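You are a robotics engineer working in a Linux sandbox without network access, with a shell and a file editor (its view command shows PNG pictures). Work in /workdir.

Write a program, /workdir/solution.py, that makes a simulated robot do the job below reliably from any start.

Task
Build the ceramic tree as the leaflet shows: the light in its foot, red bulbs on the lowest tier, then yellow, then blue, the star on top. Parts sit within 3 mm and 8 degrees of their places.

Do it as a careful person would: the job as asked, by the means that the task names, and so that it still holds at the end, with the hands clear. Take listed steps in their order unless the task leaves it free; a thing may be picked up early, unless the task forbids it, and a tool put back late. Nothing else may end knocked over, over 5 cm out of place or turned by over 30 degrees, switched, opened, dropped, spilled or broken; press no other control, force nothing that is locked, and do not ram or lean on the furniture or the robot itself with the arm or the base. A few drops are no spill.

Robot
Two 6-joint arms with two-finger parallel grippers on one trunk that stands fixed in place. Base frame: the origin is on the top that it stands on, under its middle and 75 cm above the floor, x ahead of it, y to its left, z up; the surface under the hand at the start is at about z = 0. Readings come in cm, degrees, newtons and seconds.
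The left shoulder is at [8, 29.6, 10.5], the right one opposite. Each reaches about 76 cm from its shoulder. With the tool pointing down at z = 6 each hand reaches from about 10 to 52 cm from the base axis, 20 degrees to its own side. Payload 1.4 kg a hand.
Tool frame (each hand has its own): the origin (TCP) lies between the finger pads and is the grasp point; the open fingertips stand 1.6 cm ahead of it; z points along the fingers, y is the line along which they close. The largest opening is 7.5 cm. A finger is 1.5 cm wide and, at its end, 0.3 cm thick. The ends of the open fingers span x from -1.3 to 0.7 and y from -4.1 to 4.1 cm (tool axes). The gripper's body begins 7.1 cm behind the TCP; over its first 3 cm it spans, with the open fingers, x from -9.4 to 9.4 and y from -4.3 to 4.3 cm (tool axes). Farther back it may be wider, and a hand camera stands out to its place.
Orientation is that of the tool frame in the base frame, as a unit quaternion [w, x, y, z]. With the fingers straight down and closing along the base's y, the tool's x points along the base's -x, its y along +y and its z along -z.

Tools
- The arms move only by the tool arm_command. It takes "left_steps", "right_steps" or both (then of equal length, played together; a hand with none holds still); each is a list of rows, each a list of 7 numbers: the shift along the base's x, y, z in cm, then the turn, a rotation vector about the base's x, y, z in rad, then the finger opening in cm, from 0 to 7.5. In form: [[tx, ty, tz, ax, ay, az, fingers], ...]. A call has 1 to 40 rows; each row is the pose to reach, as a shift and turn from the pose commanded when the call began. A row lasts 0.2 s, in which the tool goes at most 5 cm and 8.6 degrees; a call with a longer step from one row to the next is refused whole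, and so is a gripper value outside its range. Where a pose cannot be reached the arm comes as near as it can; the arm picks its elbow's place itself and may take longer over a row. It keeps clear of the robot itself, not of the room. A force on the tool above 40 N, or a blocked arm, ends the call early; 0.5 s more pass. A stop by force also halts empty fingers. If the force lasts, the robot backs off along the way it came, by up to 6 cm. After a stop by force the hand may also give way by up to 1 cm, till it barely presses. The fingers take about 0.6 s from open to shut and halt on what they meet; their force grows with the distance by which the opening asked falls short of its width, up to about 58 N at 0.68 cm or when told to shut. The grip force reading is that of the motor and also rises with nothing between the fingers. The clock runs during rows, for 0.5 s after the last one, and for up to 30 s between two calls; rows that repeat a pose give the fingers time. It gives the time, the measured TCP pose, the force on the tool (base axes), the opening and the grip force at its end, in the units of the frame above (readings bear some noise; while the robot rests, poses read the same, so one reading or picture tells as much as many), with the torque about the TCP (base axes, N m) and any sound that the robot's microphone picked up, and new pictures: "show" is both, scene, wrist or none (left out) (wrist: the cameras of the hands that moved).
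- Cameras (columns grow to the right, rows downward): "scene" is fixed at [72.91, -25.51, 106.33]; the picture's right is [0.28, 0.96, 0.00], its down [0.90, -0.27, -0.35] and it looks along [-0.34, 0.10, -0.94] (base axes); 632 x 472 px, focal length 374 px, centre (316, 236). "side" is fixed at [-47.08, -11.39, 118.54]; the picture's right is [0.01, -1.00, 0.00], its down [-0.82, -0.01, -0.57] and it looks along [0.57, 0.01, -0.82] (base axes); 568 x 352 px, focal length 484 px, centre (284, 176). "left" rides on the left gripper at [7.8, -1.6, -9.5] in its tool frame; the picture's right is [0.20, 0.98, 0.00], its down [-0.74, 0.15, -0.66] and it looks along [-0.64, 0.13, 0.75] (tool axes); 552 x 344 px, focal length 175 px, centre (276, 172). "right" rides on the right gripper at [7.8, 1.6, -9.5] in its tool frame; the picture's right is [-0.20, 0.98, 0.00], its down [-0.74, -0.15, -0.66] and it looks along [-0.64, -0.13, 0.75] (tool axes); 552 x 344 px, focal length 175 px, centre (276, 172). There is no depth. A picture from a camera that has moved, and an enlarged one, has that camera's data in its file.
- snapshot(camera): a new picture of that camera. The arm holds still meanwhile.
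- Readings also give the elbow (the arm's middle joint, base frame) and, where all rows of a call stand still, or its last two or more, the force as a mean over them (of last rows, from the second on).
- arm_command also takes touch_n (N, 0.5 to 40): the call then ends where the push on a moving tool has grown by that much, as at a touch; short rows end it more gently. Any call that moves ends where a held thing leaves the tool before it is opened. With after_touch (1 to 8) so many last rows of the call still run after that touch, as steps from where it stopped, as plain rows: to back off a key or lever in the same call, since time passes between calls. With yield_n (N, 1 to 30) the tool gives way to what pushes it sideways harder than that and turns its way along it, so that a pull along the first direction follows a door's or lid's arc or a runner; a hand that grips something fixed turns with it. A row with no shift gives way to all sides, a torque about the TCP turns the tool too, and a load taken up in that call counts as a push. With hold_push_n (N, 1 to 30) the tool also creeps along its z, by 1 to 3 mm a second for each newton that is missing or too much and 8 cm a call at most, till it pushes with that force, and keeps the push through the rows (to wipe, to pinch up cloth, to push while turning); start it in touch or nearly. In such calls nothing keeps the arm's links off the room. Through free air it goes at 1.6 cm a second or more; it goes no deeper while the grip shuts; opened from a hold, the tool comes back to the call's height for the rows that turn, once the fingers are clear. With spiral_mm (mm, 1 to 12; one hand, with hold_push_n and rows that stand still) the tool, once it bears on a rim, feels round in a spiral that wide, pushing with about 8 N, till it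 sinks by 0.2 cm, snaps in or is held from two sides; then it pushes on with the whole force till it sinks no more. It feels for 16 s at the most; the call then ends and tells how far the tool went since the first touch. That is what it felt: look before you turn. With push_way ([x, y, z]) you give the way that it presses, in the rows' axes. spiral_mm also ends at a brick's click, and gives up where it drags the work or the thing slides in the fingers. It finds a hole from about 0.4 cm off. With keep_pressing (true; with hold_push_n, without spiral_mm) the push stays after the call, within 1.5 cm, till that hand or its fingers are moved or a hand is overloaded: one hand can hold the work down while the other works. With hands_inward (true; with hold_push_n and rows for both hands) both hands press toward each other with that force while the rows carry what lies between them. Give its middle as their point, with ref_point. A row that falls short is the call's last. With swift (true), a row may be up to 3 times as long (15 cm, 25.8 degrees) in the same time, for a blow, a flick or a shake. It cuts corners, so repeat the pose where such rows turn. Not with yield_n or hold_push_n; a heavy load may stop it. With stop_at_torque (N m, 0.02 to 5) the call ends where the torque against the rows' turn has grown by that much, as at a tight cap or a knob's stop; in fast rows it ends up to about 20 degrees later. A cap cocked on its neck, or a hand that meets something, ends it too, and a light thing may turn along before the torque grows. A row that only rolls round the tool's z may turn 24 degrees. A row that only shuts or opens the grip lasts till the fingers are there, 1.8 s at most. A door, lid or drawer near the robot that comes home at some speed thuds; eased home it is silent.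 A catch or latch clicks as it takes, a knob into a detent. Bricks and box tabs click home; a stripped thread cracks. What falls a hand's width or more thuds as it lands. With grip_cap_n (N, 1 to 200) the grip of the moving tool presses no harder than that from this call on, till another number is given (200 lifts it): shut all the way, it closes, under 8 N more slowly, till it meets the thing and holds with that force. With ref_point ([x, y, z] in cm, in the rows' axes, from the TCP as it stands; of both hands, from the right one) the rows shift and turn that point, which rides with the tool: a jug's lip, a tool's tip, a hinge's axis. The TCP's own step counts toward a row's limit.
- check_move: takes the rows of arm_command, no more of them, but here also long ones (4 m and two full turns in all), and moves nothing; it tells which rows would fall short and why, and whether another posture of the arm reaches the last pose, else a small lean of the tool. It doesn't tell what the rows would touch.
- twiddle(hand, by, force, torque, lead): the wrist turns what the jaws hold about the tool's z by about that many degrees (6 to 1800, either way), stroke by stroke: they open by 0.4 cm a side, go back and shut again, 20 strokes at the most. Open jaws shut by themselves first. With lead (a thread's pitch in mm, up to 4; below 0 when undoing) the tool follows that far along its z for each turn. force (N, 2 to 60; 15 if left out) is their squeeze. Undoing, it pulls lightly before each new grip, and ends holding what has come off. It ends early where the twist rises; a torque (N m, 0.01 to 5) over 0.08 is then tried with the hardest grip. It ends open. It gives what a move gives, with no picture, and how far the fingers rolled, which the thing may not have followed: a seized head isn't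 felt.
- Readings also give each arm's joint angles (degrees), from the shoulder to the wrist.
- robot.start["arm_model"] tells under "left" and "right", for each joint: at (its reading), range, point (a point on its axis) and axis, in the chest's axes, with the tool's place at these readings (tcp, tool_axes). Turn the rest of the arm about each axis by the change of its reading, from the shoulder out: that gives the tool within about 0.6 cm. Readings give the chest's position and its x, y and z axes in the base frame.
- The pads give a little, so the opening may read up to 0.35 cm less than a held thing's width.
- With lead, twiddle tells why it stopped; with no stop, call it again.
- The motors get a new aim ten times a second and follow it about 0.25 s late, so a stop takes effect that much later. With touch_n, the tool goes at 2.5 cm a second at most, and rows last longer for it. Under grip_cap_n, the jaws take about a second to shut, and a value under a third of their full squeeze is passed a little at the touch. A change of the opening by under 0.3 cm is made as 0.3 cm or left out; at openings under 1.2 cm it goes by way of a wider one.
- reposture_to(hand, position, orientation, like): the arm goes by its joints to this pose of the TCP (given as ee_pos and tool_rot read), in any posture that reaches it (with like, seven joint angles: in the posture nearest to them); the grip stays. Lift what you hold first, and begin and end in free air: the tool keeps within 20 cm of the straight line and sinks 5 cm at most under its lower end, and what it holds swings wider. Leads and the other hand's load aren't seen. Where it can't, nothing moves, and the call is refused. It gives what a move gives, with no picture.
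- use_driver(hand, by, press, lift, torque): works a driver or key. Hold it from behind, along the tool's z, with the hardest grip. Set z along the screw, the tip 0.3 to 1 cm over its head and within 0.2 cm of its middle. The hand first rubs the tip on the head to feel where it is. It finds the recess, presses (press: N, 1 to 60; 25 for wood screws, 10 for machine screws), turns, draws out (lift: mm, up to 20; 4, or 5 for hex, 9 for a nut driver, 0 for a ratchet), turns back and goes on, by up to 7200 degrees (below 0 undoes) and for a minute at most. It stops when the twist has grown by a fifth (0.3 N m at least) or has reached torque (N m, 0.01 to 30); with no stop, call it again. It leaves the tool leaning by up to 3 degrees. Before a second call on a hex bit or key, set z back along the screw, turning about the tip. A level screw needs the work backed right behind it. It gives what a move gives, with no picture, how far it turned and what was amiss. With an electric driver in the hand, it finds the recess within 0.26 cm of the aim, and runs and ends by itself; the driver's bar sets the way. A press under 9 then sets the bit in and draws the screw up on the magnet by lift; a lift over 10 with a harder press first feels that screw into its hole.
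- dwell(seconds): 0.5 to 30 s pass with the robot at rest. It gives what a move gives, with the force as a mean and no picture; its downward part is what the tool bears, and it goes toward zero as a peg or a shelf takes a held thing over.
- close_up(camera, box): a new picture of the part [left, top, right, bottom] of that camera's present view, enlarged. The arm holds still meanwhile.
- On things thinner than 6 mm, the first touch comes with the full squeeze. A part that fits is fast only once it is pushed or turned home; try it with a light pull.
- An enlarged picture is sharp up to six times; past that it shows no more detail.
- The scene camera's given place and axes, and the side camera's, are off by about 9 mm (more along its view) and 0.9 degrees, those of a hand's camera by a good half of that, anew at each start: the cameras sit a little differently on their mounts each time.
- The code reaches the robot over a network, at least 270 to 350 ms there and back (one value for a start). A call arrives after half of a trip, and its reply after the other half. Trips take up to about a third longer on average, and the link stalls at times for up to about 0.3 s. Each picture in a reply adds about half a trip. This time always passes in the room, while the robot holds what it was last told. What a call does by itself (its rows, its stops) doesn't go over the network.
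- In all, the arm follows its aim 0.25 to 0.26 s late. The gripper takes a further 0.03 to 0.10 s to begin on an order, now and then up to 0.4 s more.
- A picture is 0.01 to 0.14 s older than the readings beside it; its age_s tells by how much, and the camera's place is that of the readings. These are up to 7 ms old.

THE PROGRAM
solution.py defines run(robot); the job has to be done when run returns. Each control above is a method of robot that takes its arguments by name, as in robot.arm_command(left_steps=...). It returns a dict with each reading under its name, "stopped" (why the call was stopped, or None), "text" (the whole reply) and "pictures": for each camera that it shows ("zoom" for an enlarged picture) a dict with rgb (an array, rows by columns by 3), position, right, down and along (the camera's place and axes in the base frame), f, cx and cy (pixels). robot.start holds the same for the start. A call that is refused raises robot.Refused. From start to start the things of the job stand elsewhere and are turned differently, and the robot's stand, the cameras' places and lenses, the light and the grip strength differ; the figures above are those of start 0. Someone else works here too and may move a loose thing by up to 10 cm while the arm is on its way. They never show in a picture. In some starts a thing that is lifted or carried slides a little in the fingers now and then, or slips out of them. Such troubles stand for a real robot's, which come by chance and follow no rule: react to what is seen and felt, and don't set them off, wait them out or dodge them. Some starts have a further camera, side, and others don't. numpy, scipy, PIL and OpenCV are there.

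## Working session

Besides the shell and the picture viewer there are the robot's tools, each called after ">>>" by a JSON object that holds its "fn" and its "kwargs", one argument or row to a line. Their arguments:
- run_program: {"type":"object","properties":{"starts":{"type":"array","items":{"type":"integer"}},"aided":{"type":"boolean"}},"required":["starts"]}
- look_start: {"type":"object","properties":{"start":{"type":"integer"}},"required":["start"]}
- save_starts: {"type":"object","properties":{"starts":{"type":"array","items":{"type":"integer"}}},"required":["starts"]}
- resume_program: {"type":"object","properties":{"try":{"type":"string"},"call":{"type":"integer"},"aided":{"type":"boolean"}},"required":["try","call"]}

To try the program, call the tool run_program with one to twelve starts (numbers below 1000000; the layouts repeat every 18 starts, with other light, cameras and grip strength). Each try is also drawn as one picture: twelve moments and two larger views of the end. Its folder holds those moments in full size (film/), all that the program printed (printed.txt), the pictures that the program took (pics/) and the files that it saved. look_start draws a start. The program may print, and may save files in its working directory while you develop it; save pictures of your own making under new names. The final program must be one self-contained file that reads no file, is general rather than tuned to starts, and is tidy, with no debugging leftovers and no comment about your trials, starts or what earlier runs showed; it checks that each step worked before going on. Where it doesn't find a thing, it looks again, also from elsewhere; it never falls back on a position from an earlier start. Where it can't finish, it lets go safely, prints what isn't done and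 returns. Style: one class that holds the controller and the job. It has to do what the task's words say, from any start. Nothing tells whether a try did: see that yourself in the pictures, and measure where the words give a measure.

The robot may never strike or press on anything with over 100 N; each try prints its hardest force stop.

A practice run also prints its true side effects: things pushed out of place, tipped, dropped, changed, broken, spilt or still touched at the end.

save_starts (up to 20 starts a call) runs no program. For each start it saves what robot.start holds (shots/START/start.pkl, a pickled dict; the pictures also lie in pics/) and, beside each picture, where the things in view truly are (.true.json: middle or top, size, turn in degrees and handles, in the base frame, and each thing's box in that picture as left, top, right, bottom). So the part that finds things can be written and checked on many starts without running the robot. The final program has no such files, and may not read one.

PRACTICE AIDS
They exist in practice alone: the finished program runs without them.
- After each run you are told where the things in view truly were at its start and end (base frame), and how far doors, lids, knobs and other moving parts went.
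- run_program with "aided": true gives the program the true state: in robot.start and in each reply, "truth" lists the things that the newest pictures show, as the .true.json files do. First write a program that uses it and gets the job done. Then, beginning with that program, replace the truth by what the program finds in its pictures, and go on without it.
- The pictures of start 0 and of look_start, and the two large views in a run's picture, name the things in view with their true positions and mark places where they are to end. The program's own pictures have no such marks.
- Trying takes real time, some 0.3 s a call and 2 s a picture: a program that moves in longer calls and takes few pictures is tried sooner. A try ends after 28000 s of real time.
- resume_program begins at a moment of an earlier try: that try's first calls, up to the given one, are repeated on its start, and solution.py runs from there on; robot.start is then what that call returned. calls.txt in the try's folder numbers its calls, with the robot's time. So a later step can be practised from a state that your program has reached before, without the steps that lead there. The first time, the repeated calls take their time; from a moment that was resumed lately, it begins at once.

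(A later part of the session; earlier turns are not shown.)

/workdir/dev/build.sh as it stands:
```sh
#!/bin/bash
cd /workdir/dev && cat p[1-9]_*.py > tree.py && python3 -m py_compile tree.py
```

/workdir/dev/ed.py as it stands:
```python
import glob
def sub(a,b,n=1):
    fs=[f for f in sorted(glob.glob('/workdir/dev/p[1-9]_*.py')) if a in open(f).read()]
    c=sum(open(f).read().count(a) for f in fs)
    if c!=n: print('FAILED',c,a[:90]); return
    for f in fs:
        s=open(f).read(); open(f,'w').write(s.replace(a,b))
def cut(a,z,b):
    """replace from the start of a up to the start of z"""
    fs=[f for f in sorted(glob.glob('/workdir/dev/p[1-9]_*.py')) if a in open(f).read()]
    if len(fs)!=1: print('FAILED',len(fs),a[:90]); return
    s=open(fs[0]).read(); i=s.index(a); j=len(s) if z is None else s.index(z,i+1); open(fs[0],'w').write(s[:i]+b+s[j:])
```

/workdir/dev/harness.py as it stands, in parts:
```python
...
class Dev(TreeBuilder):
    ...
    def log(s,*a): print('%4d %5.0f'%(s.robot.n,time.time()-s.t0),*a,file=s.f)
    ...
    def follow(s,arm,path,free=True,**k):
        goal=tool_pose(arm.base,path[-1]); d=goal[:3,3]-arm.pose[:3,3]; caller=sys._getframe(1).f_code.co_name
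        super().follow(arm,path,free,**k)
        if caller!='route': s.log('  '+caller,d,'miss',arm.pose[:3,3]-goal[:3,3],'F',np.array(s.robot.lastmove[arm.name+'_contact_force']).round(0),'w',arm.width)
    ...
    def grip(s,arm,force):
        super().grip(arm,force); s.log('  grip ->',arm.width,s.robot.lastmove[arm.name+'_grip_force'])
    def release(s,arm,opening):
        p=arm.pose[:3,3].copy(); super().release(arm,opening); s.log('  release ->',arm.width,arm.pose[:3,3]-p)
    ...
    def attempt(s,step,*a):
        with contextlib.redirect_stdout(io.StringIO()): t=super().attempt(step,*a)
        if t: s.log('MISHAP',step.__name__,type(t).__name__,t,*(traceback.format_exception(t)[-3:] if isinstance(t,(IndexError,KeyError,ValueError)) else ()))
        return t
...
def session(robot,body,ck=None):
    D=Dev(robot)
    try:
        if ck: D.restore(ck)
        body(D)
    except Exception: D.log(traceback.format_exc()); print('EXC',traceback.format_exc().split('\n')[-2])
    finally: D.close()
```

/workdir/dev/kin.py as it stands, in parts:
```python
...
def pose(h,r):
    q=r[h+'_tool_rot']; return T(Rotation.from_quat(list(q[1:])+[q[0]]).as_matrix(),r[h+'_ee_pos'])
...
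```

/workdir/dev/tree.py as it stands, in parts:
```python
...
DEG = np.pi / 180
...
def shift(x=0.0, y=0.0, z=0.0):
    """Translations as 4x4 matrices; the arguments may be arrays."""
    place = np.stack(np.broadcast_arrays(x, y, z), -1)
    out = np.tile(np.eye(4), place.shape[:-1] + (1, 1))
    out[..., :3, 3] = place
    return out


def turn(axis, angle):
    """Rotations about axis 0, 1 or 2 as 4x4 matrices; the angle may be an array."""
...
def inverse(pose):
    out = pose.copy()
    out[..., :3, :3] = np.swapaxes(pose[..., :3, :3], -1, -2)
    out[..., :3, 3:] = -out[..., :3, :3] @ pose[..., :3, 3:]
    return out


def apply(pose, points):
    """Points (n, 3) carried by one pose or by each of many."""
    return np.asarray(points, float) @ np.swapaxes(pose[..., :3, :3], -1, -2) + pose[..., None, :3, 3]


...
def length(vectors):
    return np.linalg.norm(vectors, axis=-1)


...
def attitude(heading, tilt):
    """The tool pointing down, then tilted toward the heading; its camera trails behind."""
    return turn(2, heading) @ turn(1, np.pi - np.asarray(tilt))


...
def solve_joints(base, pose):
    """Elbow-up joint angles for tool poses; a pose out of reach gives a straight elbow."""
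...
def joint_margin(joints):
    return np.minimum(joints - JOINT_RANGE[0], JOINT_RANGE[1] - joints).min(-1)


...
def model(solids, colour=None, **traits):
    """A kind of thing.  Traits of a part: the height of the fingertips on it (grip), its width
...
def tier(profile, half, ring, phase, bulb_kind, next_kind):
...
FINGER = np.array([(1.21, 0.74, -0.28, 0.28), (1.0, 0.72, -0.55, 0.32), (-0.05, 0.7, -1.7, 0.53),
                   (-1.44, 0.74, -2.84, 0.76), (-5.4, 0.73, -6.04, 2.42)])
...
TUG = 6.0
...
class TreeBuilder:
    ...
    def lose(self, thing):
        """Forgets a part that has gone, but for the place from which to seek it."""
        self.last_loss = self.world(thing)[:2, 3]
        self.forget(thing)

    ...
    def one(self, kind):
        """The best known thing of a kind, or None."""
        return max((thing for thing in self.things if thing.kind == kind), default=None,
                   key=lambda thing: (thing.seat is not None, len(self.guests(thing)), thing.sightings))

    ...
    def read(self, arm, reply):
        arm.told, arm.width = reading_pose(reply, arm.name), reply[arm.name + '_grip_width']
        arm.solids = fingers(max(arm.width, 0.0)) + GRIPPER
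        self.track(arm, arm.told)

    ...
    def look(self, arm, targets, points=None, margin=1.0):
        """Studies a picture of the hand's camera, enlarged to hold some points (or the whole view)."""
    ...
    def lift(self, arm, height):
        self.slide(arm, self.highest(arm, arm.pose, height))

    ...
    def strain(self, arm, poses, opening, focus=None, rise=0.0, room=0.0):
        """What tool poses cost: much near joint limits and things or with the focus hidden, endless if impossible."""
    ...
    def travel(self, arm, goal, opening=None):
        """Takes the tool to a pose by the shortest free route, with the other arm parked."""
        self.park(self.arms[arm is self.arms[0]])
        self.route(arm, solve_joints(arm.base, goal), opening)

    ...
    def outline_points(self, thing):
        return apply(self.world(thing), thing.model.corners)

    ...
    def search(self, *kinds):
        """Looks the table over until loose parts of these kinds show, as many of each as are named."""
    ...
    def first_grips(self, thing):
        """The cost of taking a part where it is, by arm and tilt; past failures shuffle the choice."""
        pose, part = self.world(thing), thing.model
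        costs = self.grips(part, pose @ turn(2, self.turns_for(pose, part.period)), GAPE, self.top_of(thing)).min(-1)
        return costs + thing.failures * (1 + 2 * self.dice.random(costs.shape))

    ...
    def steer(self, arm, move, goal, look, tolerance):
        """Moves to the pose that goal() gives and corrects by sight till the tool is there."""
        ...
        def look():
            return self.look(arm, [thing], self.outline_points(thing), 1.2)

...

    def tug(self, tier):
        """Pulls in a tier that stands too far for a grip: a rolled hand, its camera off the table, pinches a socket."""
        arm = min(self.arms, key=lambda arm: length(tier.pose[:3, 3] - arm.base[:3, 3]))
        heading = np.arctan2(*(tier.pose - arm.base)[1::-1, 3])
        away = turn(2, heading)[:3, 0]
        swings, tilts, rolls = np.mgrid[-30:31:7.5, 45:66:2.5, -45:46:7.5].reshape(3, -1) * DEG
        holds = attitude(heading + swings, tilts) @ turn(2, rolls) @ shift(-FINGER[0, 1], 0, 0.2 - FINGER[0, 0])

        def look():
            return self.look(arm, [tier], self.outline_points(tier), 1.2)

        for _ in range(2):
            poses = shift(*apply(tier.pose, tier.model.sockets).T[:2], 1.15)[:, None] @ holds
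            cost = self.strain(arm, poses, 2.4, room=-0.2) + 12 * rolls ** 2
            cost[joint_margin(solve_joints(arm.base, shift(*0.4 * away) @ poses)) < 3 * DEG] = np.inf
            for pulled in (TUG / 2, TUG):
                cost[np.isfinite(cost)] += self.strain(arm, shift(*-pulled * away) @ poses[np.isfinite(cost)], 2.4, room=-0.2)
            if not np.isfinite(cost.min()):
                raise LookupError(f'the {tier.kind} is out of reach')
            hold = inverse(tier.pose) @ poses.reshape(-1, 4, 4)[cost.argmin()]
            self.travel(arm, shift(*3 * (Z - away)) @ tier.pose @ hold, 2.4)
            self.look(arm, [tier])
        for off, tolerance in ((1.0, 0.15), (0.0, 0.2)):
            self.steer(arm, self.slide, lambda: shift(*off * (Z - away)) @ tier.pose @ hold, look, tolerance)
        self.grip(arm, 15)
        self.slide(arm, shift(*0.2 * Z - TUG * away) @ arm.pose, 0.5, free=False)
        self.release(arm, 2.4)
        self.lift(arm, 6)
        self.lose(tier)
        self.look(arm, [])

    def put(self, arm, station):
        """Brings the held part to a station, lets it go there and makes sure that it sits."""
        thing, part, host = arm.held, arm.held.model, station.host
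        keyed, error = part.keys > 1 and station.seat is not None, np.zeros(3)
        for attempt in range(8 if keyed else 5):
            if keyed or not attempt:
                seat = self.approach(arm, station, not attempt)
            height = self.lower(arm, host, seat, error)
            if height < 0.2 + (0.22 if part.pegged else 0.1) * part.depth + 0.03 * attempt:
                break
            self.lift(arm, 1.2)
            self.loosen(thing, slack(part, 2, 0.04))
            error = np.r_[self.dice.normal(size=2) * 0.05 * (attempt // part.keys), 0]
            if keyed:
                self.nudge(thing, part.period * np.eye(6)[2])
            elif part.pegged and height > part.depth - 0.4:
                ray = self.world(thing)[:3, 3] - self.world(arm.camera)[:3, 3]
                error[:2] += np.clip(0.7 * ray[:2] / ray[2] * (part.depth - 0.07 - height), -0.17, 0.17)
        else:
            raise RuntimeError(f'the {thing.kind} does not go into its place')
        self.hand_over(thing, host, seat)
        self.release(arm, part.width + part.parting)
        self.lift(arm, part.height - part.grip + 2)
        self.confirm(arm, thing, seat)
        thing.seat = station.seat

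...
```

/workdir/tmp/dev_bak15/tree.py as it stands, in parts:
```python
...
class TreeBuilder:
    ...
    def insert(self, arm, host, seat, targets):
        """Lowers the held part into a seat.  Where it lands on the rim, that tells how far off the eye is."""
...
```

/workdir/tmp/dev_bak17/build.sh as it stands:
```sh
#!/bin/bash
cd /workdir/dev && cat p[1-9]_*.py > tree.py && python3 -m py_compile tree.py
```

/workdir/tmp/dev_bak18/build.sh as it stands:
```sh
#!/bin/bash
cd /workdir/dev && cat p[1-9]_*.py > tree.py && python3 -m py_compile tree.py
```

```bash
cd /workdir; sed -n '1,/ leaflet \[/p' runs/025_start5/dbg.txt | cut -c1-200
```

```text
  34     0 GRIPS large tier [inf inf]
  35     3   route right [ 70.2 -13.1   5.7] [18. 58. 51. 22. 22. 57.] miss [ 0.33 -0.01  0.47]
  36     4   pic right f174 large:0.65/6 0.1s
  37     6   route right [ 69.4 -13.1   4. ] [17. 57. 54. 21. 17. 43.] miss [-0.27 -0.05 -1.26]
  38     7   pic right f174 large:0.67/3 !medium:0.33/3 0.1s
  39     8   slide [ 2.24  0.36 -0.48] miss [0.17 0.1  1.26] F [-4. -1. -0.] w 2.4
  40     9   pic right f532 large:0.72/6 0.1s
  41    11   slide [-0.38 -0.12 -1.18] miss [-0.13  0.3  -0.6 ] F [4. 2. 1.] w 2.4
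  42    12   pic right f552 !large:0.60/5 !large:0.60/3 large:0.60/5 0.2s
  43    14   slide [ 0.08 -0.13  0.74] miss [ 0.08 -0.02  0.41] F [-2.  0. -1.] w 2.4
  44    15   pic right f537 large:0.68/1 0.1s
  45    16   slide [-0.13  0.04 -0.43] miss [ 0.04 -0.09 -0.21] F [3. 1. 1.] w 2.4
  46    17   pic right f539 !large:0.60/1 !large:0.58/1 large:0.60/1 0.3s
  47    19   slide [ 0.91  0.26 -0.79] miss [ 0.22 -0.07  0.98] F [-6. -1. -0.] w 2.4
  48    20   pic right f513 large:0.63/2 0.1s
  49    22   slide [-0.21  0.05 -0.99] miss [0.36 0.09 0.98] F [2. 1. 2.] w 2.4
  50    23   pic right f509 large:0.63/7 0.1s
  51    25   slide [-0.36  0.06 -0.98] miss [0.23 0.02 0.56] F [1. 0. 2.] w 2.38
  52    27   pic right f516 !large:0.57/2 !large:0.56/0 large:0.57/2 0.2s
  53    29   slide [-0.21 -0.   -0.59] miss [0.16 0.09 0.36] F [-0.  1.  2.] w 2.4
  54    30   pic right f518 !large:0.52/7 !large:0.57/0 large:0.52/7 0.2s
  55    33   grip -> 1.76 14.3
  56    41    TEXT stopped in row 14 (right hand): the held thing left the tool; the commanded pose is now the measured one
  56    41 MISHAP tug RuntimeError the right arm was stopped: stopped in row 14 (right hand): the held thing left the tool; the commanded pose is now the measured one
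  57    42   slide [0. 0. 4.] miss [-0.13 -0.13 -0.54] F [ 0.  1. -0.] w 0.0
  57    42 GRIPS after large tier [inf inf]
  57    42 GRIPS medium tier [inf inf]
  57    42 MISHAP tug LookupError the medium tier is out of reach
  57    42 GRIPS after medium tier [inf inf]
  58    47   route right [ 26.1 -46.7  41. ] [-40. -25.  74.  65.  -0.   0.] miss [0.09 0.19 0.33]
  58    47     leaflet [51.59 23.76  0.02] yaw 90 tilt 0.2 seen 0 sd [1.53 0.8  0.72]
```

```bash
cd /workdir; cat dev/ov.py | head -40; python3 dev/ov.py 25:5 2 640 46 48 52 54
```

```text
"""overlay: ov.py run cols width n..."""
import sys; sys.path.insert(0,'/workdir/dev'); sys.path.insert(0,'/workdir')
from tree import *
import pickle,glob,json,os
from mont import mont
def rundir(r):
    r,_,s=str(r).partition(':'); return glob.glob('/workdir/runs/%03d_start%s'%(int(r),s or '*'))[0]
def load(r):
    d=rundir(r); R=pickle.load(open(d+'/recs.pkl','rb')); files=sorted(glob.glob(d+'/pics/*.png'),key=lambda f:(int(os.path.basename(f).split('_')[0]),f))
    files=[f for f in files if not os.path.basename(f).startswith('000')]
    files=files[len(files)-len(R):] if len(files)>len(R) else files
    for rec,f in zip(R,files): rec['file']=f
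    return {rec['n']:rec for rec in R}
def picture(rec): return dict(rec['pic'],rgb=cv2.imread(rec['file'])[...,::-1].copy())
def draw(rec,S=2,plain=False):
    p=picture(rec); im=cv2.resize(p['rgb'][...,::-1],None,fx=S,fy=S,interpolation=cv2.INTER_CUBIC)
    for kind,slot,pose,ok,share,*_ in ([] if plain else rec['fits']):
        solids=MODELS[kind].solids if kind!='hand' else fingers(rec['arms'][rec['cam']=='right'][2])+GRIPPER
        for u in outline(p,pose,solids,[]).pixels: cv2.circle(im,tuple(int(v) for v in (u*S-.5)*16),16,(255,255,0) if ok else (255,0,255),-1,cv2.LINE_AA,4)
    cv2.putText(im,str(rec['n']),(4,26),0,1,(255,255,255),2); return im
if __name__=='__main__':
    R=load(sys.argv[1]); mont([draw(R[abs(int(n))],plain=int(n)<0) for n in sys.argv[4:]],'/workdir/tmp/m.png',int(sys.argv[2]),int(sys.argv[3]))
```

View /workdir/tmp/m.png

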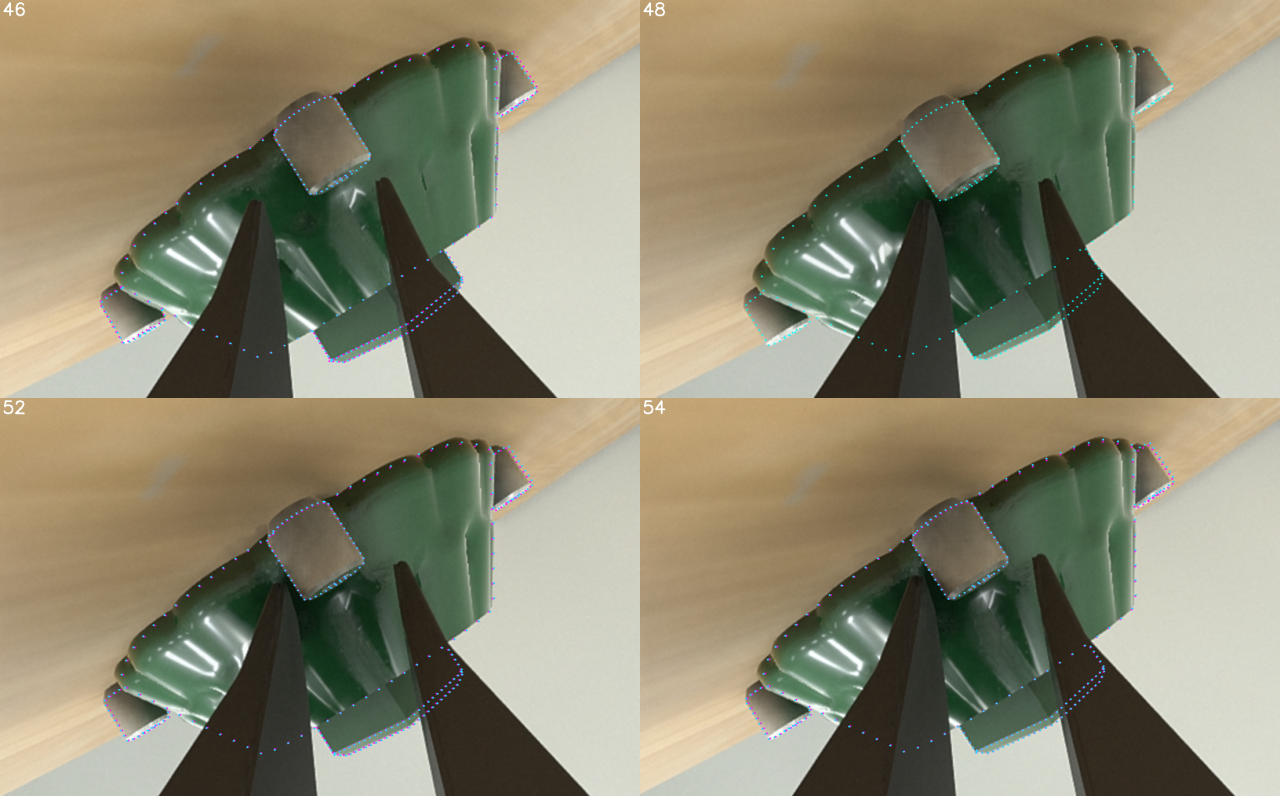

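```bash
cd /workdir/dev; export OMP_NUM_THREADS=1 OPENBLAS_NUM_THREADS=1; python3 - <<'E'
from ed import *
cut("    def tug(self, tier):","    def put(self, arm, station):",'''    def tug(self, tier):
        """Pulls in a tier that stands too far for a grip: a rolled hand, its camera off the table, pinches a socket."""
        arm = min(self.arms, key=lambda arm: length(tier.pose[:3, 3] - arm.base[:3, 3]))
        heading = np.arctan2(*(tier.pose - arm.base)[1::-1, 3])
        away = turn(2, heading)[:3, 0]
        swings, tilts, rolls = np.mgrid[-30:31:7.5, 45:66:2.5, -45:46:7.5].reshape(3, -1) * DEG
        holds = attitude(heading + swings, tilts) @ turn(2, rolls) @ shift(-FINGER[0, 1], 0, -FINGER[0, 0])
        for _ in range(2):
            poses = shift(*apply(tier.pose, tier.model.sockets).T[:2], 1.2)[:, None] @ holds
            cost = self.strain(arm, poses, 2.4, room=-0.15) + 12 * rolls ** 2
            cost[joint_margin(solve_joints(arm.base, shift(*0.4 * away) @ poses)) < 3 * DEG] = np.inf
            for pulled in (TUG / 2, TUG):
                left = np.isfinite(cost)
                cost[left] += self.strain(arm, shift(*-pulled * away) @ poses[left], 2.4, room=-0.15)
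            if not np.isfinite(cost.min()):
                raise LookupError(f'the {tier.kind} is out of reach')
            hold = inverse(tier.pose) @ poses.reshape(-1, 4, 4)[cost.argmin()]
            self.travel(arm, shift(*3 * (Z - away)) @ tier.pose @ hold, 2.4)
            self.look(arm, [tier])
        self.steer(arm, self.slide, lambda: shift(*0.5 * Z - 1.5 * away) @ tier.pose @ hold,
                   lambda: self.look(arm, [tier], self.outline_points(tier), 1.2), 0.2)
        self.follow(arm, solve_joints(arm.base, shift(*np.outer(away, np.arange(-1.5, 0.4, 0.3))) @ shift(z=-0.9)
                                      @ tier.pose @ hold), free=False)
        self.look(arm, [tier], self.outline_points(tier), 1.2)
        self.grip(arm, 20)
        self.attempt(self.slide, arm, shift(*0.8 * Z - TUG * away) @ arm.pose, 0.8, False)
        self.release(arm, 2.4)
        self.lift(arm, 6)
        self.lose(tier)
        self.look(arm, [])

''')
E
bash build.sh; cd ..;  cat > solution.py <<'E'
import sys; sys.path.insert(0,'/workdir/dev')
from harness import *
def body(D):
    D.attempt(D.advance,'light','foot')
    for k in ('large tier','medium tier'):
        t=D.one(k); D.log('GRIPS',k,D.first_grips(t).min(1))
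        if not np.isfinite(D.first_grips(t).min()): D.attempt(D.tug,t); D.attempt(D.recover)
        t=D.one(k)
        if t: D.log('GRIPS after',k,D.first_grips(t).min(1))
    for a in D.arms: D.attempt(D.park,a)
def run(robot): session(robot,body,'/workdir/runs/021_start5/ck_34.pkl')
E
```

```text
(no output)
```

>>> {"fn": "resume_program", "kwargs": {
  "try": "021_start5",
  "call": 34
}}

```text
start 5: the program ran to its end; ended at 133 s after 40 calls; force stops 0; side effects: tree foot is still touched; picture: runs/026_start5/film.png
truly, at the start (base frame, cm): tree foot middle [58.1, 7.3, 2.8], turned 82.0 degrees; battery light middle [42.7, -18.7, 1.3], turned 138.0 degrees; large tree tier middle [79.3, -15.6, 3.0], turned 14.0 degrees; red peg bulb middle [32.8, -13.8, 1.9], turned -128.0 degrees; red peg bulb middle [21.4, -7.9, 1.9], turned -111.0 degrees; red peg bulb middle [30.2, -9.0, 1.9], turned 7.0 degrees; red peg bulb middle [42.6, 9.6, 1.9], turned 137.0 degrees; medium tree tier middle [80.2, 11.1, 2.8], turned 131.0 degrees; yellow peg bulb middle [32.6, 11.5, 1.9], turned -29.0 degrees; yellow peg bulb middle [49.5, -14.4, 1.9], turned 44.0 degrees; yellow peg bulb middle [53.0, -3.2, 1.9], turned 25.0 degrees; yellow peg bulb middle [47.0, -3.3, 1.9], turned -171.0 degrees; small tree tier middle [24.9, 22.0, 2.6], turned -92.0 degrees; blue peg bulb middle [56.7, 17.7, 1.9], turned -151.0 degrees; blue peg bulb middle [58.1, -15.0, 1.9], turned -67.0 degrees; blue peg bulb middle [14.1, 4.4, 1.9], turned -134.0 degrees
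truly, at the end (base frame, cm): tree foot middle [33.6, 35.5, 38.4], turned 101.0 degrees; battery light middle [43.8, -18.5, 1.3], turned 122.0 degrees; large tree tier middle [75.2, -16.1, 3.0], turned 19.0 degrees; red peg bulb middle [33.4, -10.5, 0.6], turned 166.0 degrees; red peg bulb middle [21.4, -7.9, 1.9], turned -111.0 degrees; red peg bulb middle [30.2, -9.0, 1.9], turned 7.0 degrees; red peg bulb middle [42.6, 9.6, 1.9], turned 137.0 degrees; medium tree tier middle [80.2, 11.1, 2.8], turned 131.0 degrees; yellow peg bulb middle [32.6, 11.5, 1.9], turned -29.0 degrees; yellow peg bulb middle [49.5, -14.4, 1.9], turned 44.0 degrees; yellow peg bulb middle [50.6, -6.4, 0.6], turned 165.0 degrees; yellow peg bulb middle [47.0, -3.3, 1.9], turned -171.0 degrees; small tree tier middle [24.9, 22.0, 2.6], turned -92.0 degrees; blue peg bulb middle [56.7, 17.7, 1.9], turned -151.0 degrees; blue peg bulb middle [58.1, -15.0, 1.9], turned -67.0 degrees; blue peg bulb middle [14.1, 4.4, 1.9], turned -134.0 degrees
```

```bash
cd /workdir; grep PLAN runs/026_start5/dbg.txt; sed -n '/GRIPS/,/ leaflet \[/p' runs/026_start5/dbg.txt | cut -c1-200
```

```text
  34     0 PLAN foot [58.   7.3 -0. ] left tilt 45 cost 6.1 -> table [ 32. -24.   0.]
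  50    46 GRIPS large tier [inf inf]
  51    53    TEXT stops so far: 1
  52    60    TEXT stops so far: 1
  52    60   route left [28.8 34.  35.4] [  9. -23.  77.  75.  -1.  -0.] miss [-1.91 -0.57 -5.11]
  53    68    TEXT stops so far: 1
  53    68   route right [ 69.5 -12.8   5.4] [17. 57. 52. 23. 16. 44.] miss [ 0.06  0.17 -0.03]
  54    69   pic right f174 large:0.71/2 0.1s
  55    72    TEXT stops so far: 1
  55    72   route left [31.4 34.7 38.6] [ 10. -24.  78.  65.   0.  -0.] miss [ 0.77  0.12 -1.97]
  56    74    TEXT stops so far: 1
  56    74   route right [ 69.  -13.3   3.6] [17. 56. 56. 19. 16. 43.] miss [-0.28 -0.31 -1.89]
  57    75   pic right f174 !large:0.59/4 large:0.65/4 0.1s
  58    77    TEXT stops so far: 1
  58    77   slide [ 1.66  0.3  -0.32] miss [0.66 0.   2.23] F [3. 1. 0.] w 2.4
  59    78   pic right f524 large:0.70/3 0.1s
  60    80    TEXT stops so far: 1
  60    80   slide [-0.64  0.04 -2.02] miss [-0.21  0.04 -0.24] F [0. 1. 0.] w 2.4
  61    81   pic right f564 large:0.64/15 0.1s
  62    84    TEXT stops so far: 1
  62    84   slide [0.12 0.22 0.18] miss [-0.18 -0.12 -0.4 ] F [-4. -2. -0.] w 2.4
  63    85   pic right f562 !large:0.60/3 !large:0.61/1 large:0.60/3 0.2s
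  64    89    TEXT stops so far: 1
  64    89   tug [ 1.81  0.5  -1.16] miss [0.23 0.03 0.96] F [-4. -1.  1.] w 2.4
  65    90   pic right f513 !large:0.35/10 !large:0.48/1 !large:0.35/10 0.2s
  66    95    TEXT stops so far: 1
  66    95   grip -> 1.74 16.8
  67   102    TEXT stops so far: 1
  67   102   slide [-5.88 -1.18  0.8 ] miss [ 0.48  0.01 -0.45] F [ 5.  1. -1.] w 1.66
  68   104    TEXT stops so far: 1
  68   104   release -> 2.36 [ 0.04 -0.08 -0.09]
  69   107    TEXT stops so far: 1
  69   107   slide [ 0. -0.  6.] miss [-0.02 -0.03 -0.91] F [-0.  1. -1.] w 2.36
  70   108   pic right f174 blue:1.00/3 !medium:0.14/0 0.1s
  70   108 GRIPS medium tier [inf inf]
  71   115    TEXT stops so far: 1
  71   115   route right [ 26.1 -46.5  41.3] [-40. -25.  73.  66.  -0.   0.] miss [0.11 0.31 0.56]
  72   121    TEXT stops so far: 2
  72   121    TEXT stopped in row 13 (left hand): the arm was blocked; the commanded pose is now the measured one
  72   121 MISHAP tug RuntimeError the left arm was stopped: stopped in row 13 (left hand): the arm was blocked; the commanded pose is now the measured one
  73   124    TEXT stops so far: 2
  73   124   slide [0. 0. 4.] miss [ 0.74  0.29 -0.54] F [ -5.   1. -14.] w 4.58
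  73   124 GRIPS after medium tier [inf inf]
  74   128    TEXT stops so far: 2
  74   128   route left [31.8 35.6 41. ] [ 17. -19.  68.  69.   9.  -3.] miss [1.22 0.99 0.38]
  74   128     leaflet [51.54 23.72  0.02] yaw 90 tilt 0.2 seen 0 sd [1.53 0.79 0.72]
```

```bash
cd /workdir; sed -n '1,/GRIPS/p' runs/026_start5/dbg.txt | cut -c1-200; python3 dev/ov.py 26:5 2 640 63 65
```

```text
  34     0 PLAN foot [58.   7.3 -0. ] left tilt 45 cost 6.1 -> table [ 32. -24.   0.]
  35     4   route right [ 25.4 -46.6  41.2] [-41. -25.  74.  66.  -1.   0.] miss [-0.16  0.27  0.37]
  36     7   route left [57.8  7.4 12.2] [-28.  39.  62.  37. -19. -21.] miss [0.21 0.06 0.36]
  37     9   pic left f174 foot:0.93/7 !large:0.62/1 !medium:0.53/1 blue:1.00/1 0.1s
  38    11   slide [-0.44  0.07 -4.7 ] miss [-0.2   0.16 -0.43] F [0. 0. 0.] w 6.14
  39    13   pic left f294 foot:0.99/4 !large:0.57/0 !medium:0.56/1 blue:1.00/0 0.2s
  40    14   slide [ 0.03 -0.18  0.51] miss [ 0.07 -0.01  0.28] F [-1.  1.  0.] w 6.14
  41    16   pic left f276 foot:0.96/1 !large:0.60/0 !medium:0.58/1 blue:1.00/0 0.2s
  42    17   alight [-0.11 -0.03 -1.65] miss [ 0.15  0.02 -0.05] F [-0.  0.  1.] w 6.14
  43    19   pic left f296 foot:0.98/0 !large:0.56/0 !medium:0.46/0 blue:1.00/0 0.1s
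  44    22   alight [-0.17 -0.05  0.04] miss [-0.06 -0.03 -0.28] F [ 1. -1.  0.] w 6.14
  45    23   pic left f307 foot:0.96/1 !large:0.59/1 !medium:0.31/0 blue:1.00/0 0.1s
  46    26   grip -> 4.68 55.0
  47    31   slide [ 0. -0.  6.] miss [-2.2   1.09 -4.8 ] F [ -4.   1. -10.] w 4.58
  48    32   pic left f306 foot:1.00/0 large:0.64/5 medium:0.68/0 blue:0.96/1 0.2s
  49    42   route left [ 32.3 -21.9   6.7] [-62.  50.  51.  42.   2.  -4.] miss [ 0.58  1.72 -2.82]
  50    46    TEXT stops so far: 1
  50    46    TEXT stopped in row 3 (left hand): the arm was blocked; the commanded pose is now the measured one
  50    46 MISHAP advance RuntimeError the left arm was stopped: stopped in row 3 (left hand): the arm was blocked; the commanded pose is now the measured one
  50    46 GRIPS large tier [inf inf]
```

View /workdir/runs/026_start5/film.png

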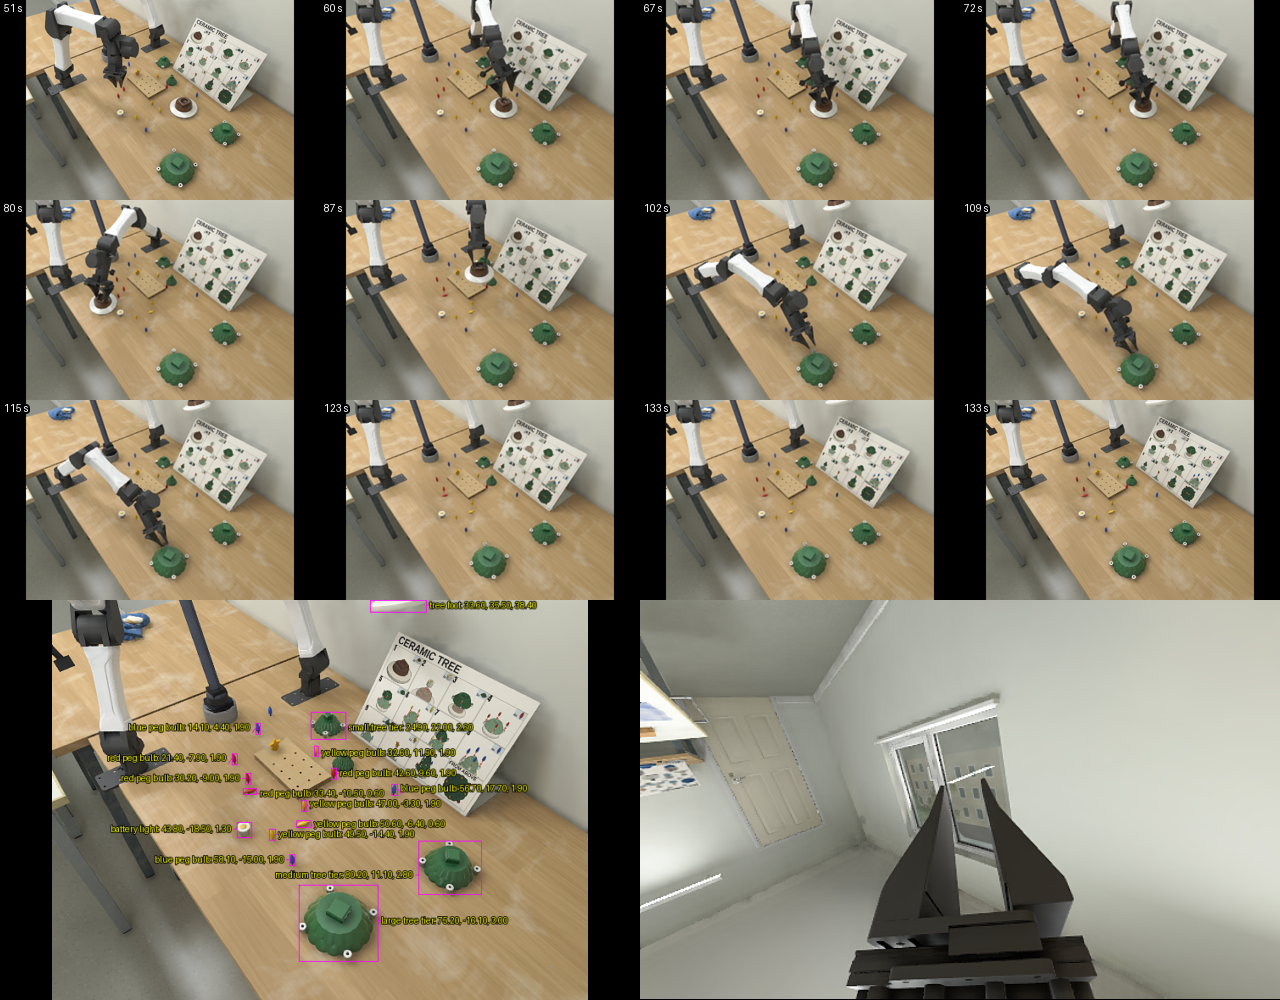

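View /workdir/tmp/m.png

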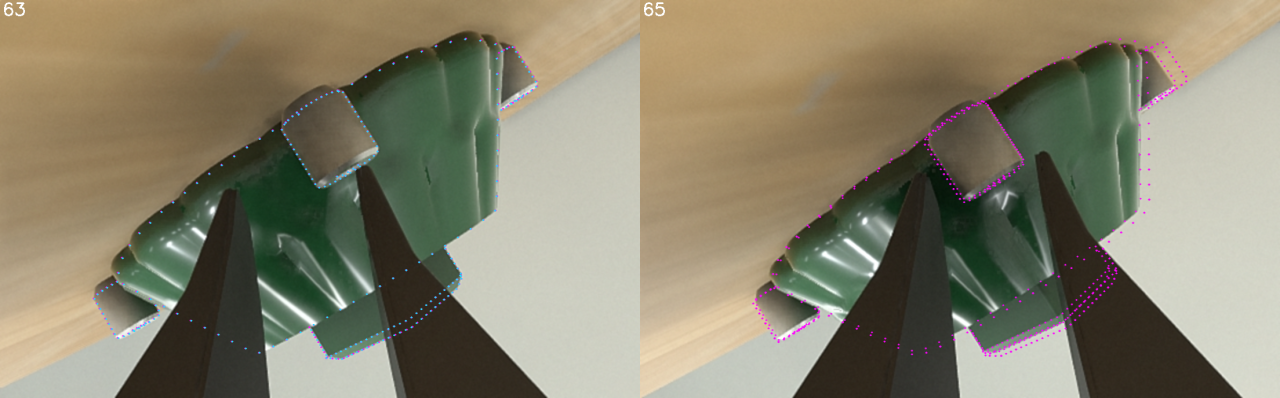

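```bash
cd /workdir; python3 - <<'E'
import glob,re
for f in sorted(glob.glob('runs/019*/dbg.txt')):
    L=open(f).read().split('\n'); kind=None
    for i,l in enumerate(L):
        m=re.search(r'PLAN (foot|large|medium|small|tip|light)[^\[]*(\[[^\]]*\]) (\w+) tilt (\S+)',l)
        if 'PLAN' in l: kind=m.groups() if m else None
        if 'grip ->' in l and kind and kind[0] in('foot','large','medium'):
            print(f[5:16],kind,L[i+1][12:100])
E
```

```text
019_start36 ('large', '[ 69.4 -40.7  -0. ]', 'right', '52')  slide [ 0. -0.  6.] miss [-0.94  0.3  -2.51] F [-4.  0. -4.] w 3.57
019_start37 ('large', '[ 50.6 -51.6  -0. ]', 'right', '22')  slide [ 0. -0.  6.] miss [-0.31  0.18 -0.6 ] F [-3.  0. -5.] w 3.59
019_start37 ('medium', '[ 57.9 -26.8  -0. ]', 'right', '30')  slide [0. 0. 6.] miss [-0.22  0.03 -0.14] F [-4. -1. -3.] w 2.77
019_start38 ('foot', '[ 22.8 -31.4  -0. ]', 'right', '7')  release -> 6.19 [0.   0.05 0.02]
019_start38 ('foot', '[ 22.8 -31.4   0. ]', 'right', '7')  slide [0. 0. 6.] miss [-0.4  -0.09 -1.11] F [ -1.   0. -12.] w 4.59
019_start38 ('large', '[ 60.2 -54.5  -0. ]', 'right', '45')  slide [-0.  0.  6.] miss [-0.65  0.42 -1.06] F [-4.  1. -5.] w 3.56
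019_start38 ('medium', '[ 56.2 -29.4  -0. ]', 'right', '30')  slide [-0.  0.  6.] miss [-0.31 -0.03 -0.67] F [-2. -0. -3.] w 2.74
019_start39 ('large', '[ 50.2 -45.6  -0. ]', 'right', '22')  slide [0. 0. 6.] miss [-0.29  0.23 -0.47] F [-3.  2. -5.] w 3.57
019_start39 ('medium', '[ 58.  -28.5  -0. ]', 'right', '30')  slide [0. 0. 6.] miss [0.06 0.08 0.13] F [-3. -0. -2.] w 2.77
019_start40 ('large', '[ 51.1 -46.1  -0. ]', 'right', '22')  slide [-0.  0.  6.] miss [-0.4   0.17 -0.55] F [-2.  1. -4.] w 3.56
019_start40 ('medium', '[ 59.6 -29.8  -0. ]', 'right', '30')  slide [-0. -0.  6.] miss [-0.31 -0.05 -0.32] F [-4.  0. -3.] w 2.75
019_start43 ('large', '[ 60.2 -46.3  -0. ]', 'right', '38')  slide [ 0. -0.  6.] miss [-0.63  0.21 -1.21] F [-4.  0. -4.] w 3.54
019_start43 ('large', '[ 59.8 -43.2  -0. ]', 'right', '38')  slide [-0.  0.  6.] miss [-0.76  0.19 -1.52] F [-2. -0. -4.] w 3.54
019_start43 ('medium', '[ 59.  -23.9  -0. ]', 'right', '38')  slide [0. 0. 6.] miss [-0.39 -0.03 -0.78] F [-4. -1. -2.] w 2.75
019_start44 ('large', '[ 49.5 -50.1   0. ]', 'right', '22')  slide [-0.  0.  6.] miss [-0.2   0.15 -0.9 ] F [-4.  2. -4.] w 3.58
019_start44 ('medium', '[ 64.9 -37.6  -0. ]', 'right', '45')  slide [ 0. -0.  6.] miss [-0.39  0.11 -0.94] F [-3.  0. -3.] w 2.76
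019_start45 ('large', '[ 57.  -45.3  -0. ]', 'right', '30')  slide [-0.  0.  6.] miss [-0.41  0.11 -0.72] F [ 0.  0. -2.] w 3.57
019_start45 ('medium', '[ 58.8 -24.3  -0. ]', 'right', '30')  slide [-0. -0.  6.] miss [-0.27  0.    0.05] F [-4. -0. -4.] w 2.73
019_start46 ('foot', '[ 14.9 -10.1   0. ]', 'left', '15')  slide [ 0. -0.  6.] miss [-0.05  0.65 -2.46] F [  0.   2. -11.] w 4.59
019_start46 ('large', '[ 44.2 -38.4  -0. ]', 'right', '15')  slide [0. 0. 6.] miss [-0.32  0.03 -0.83] F [-1.  0. -4.] w 3.57
019_start46 ('large', '[24. -4.  0.]', 'left', '15')  slide [-0. -0.  6.] miss [-0.02  0.26 -1.01] F [-0.  0. -3.] w 3.58
019_start46 ('medium', '[ 42.1 -16.7  -0. ]', 'left', '45')  slide [0. 0. 6.] miss [-0.18  0.53 -0.54] F [-3.  2. -3.] w 2.77
019_start48 ('large', '[ 22.8 -38.1   0. ]', 'right', '22')  slide [-0.  0.  6.] miss [-0.28  0.05 -0.25] F [-1.  0. -3.] w 3.56
019_start48 ('medium', '[ 43.  -19.2  -0. ]', 'right', '30')  slide [ 0. -0.  6.] miss [-0.58 -0.18 -1.1 ] F [ 0. -1. -4.] w 2.76
019_start49 ('large', '[ 32.5 -36.2  -0. ]', 'right', '15')  slide [-0.  0.  6.] miss [-0.33  0.08 -0.65] F [-0.  1. -3.] w 3.58
019_start50 ('large', '[ 51.  -52.6  -0. ]', 'right', '30')  slide [0. 0. 6.] miss [-0.45  0.3  -0.91] F [-4.  2. -5.] w 3.55
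019_start50 ('medium', '[ 57.1 -23.6  -0. ]', 'right', '30')  slide [0. 0. 6.] miss [-0.41 -0.03 -0.69] F [-3. -1. -3.] w 2.77
```

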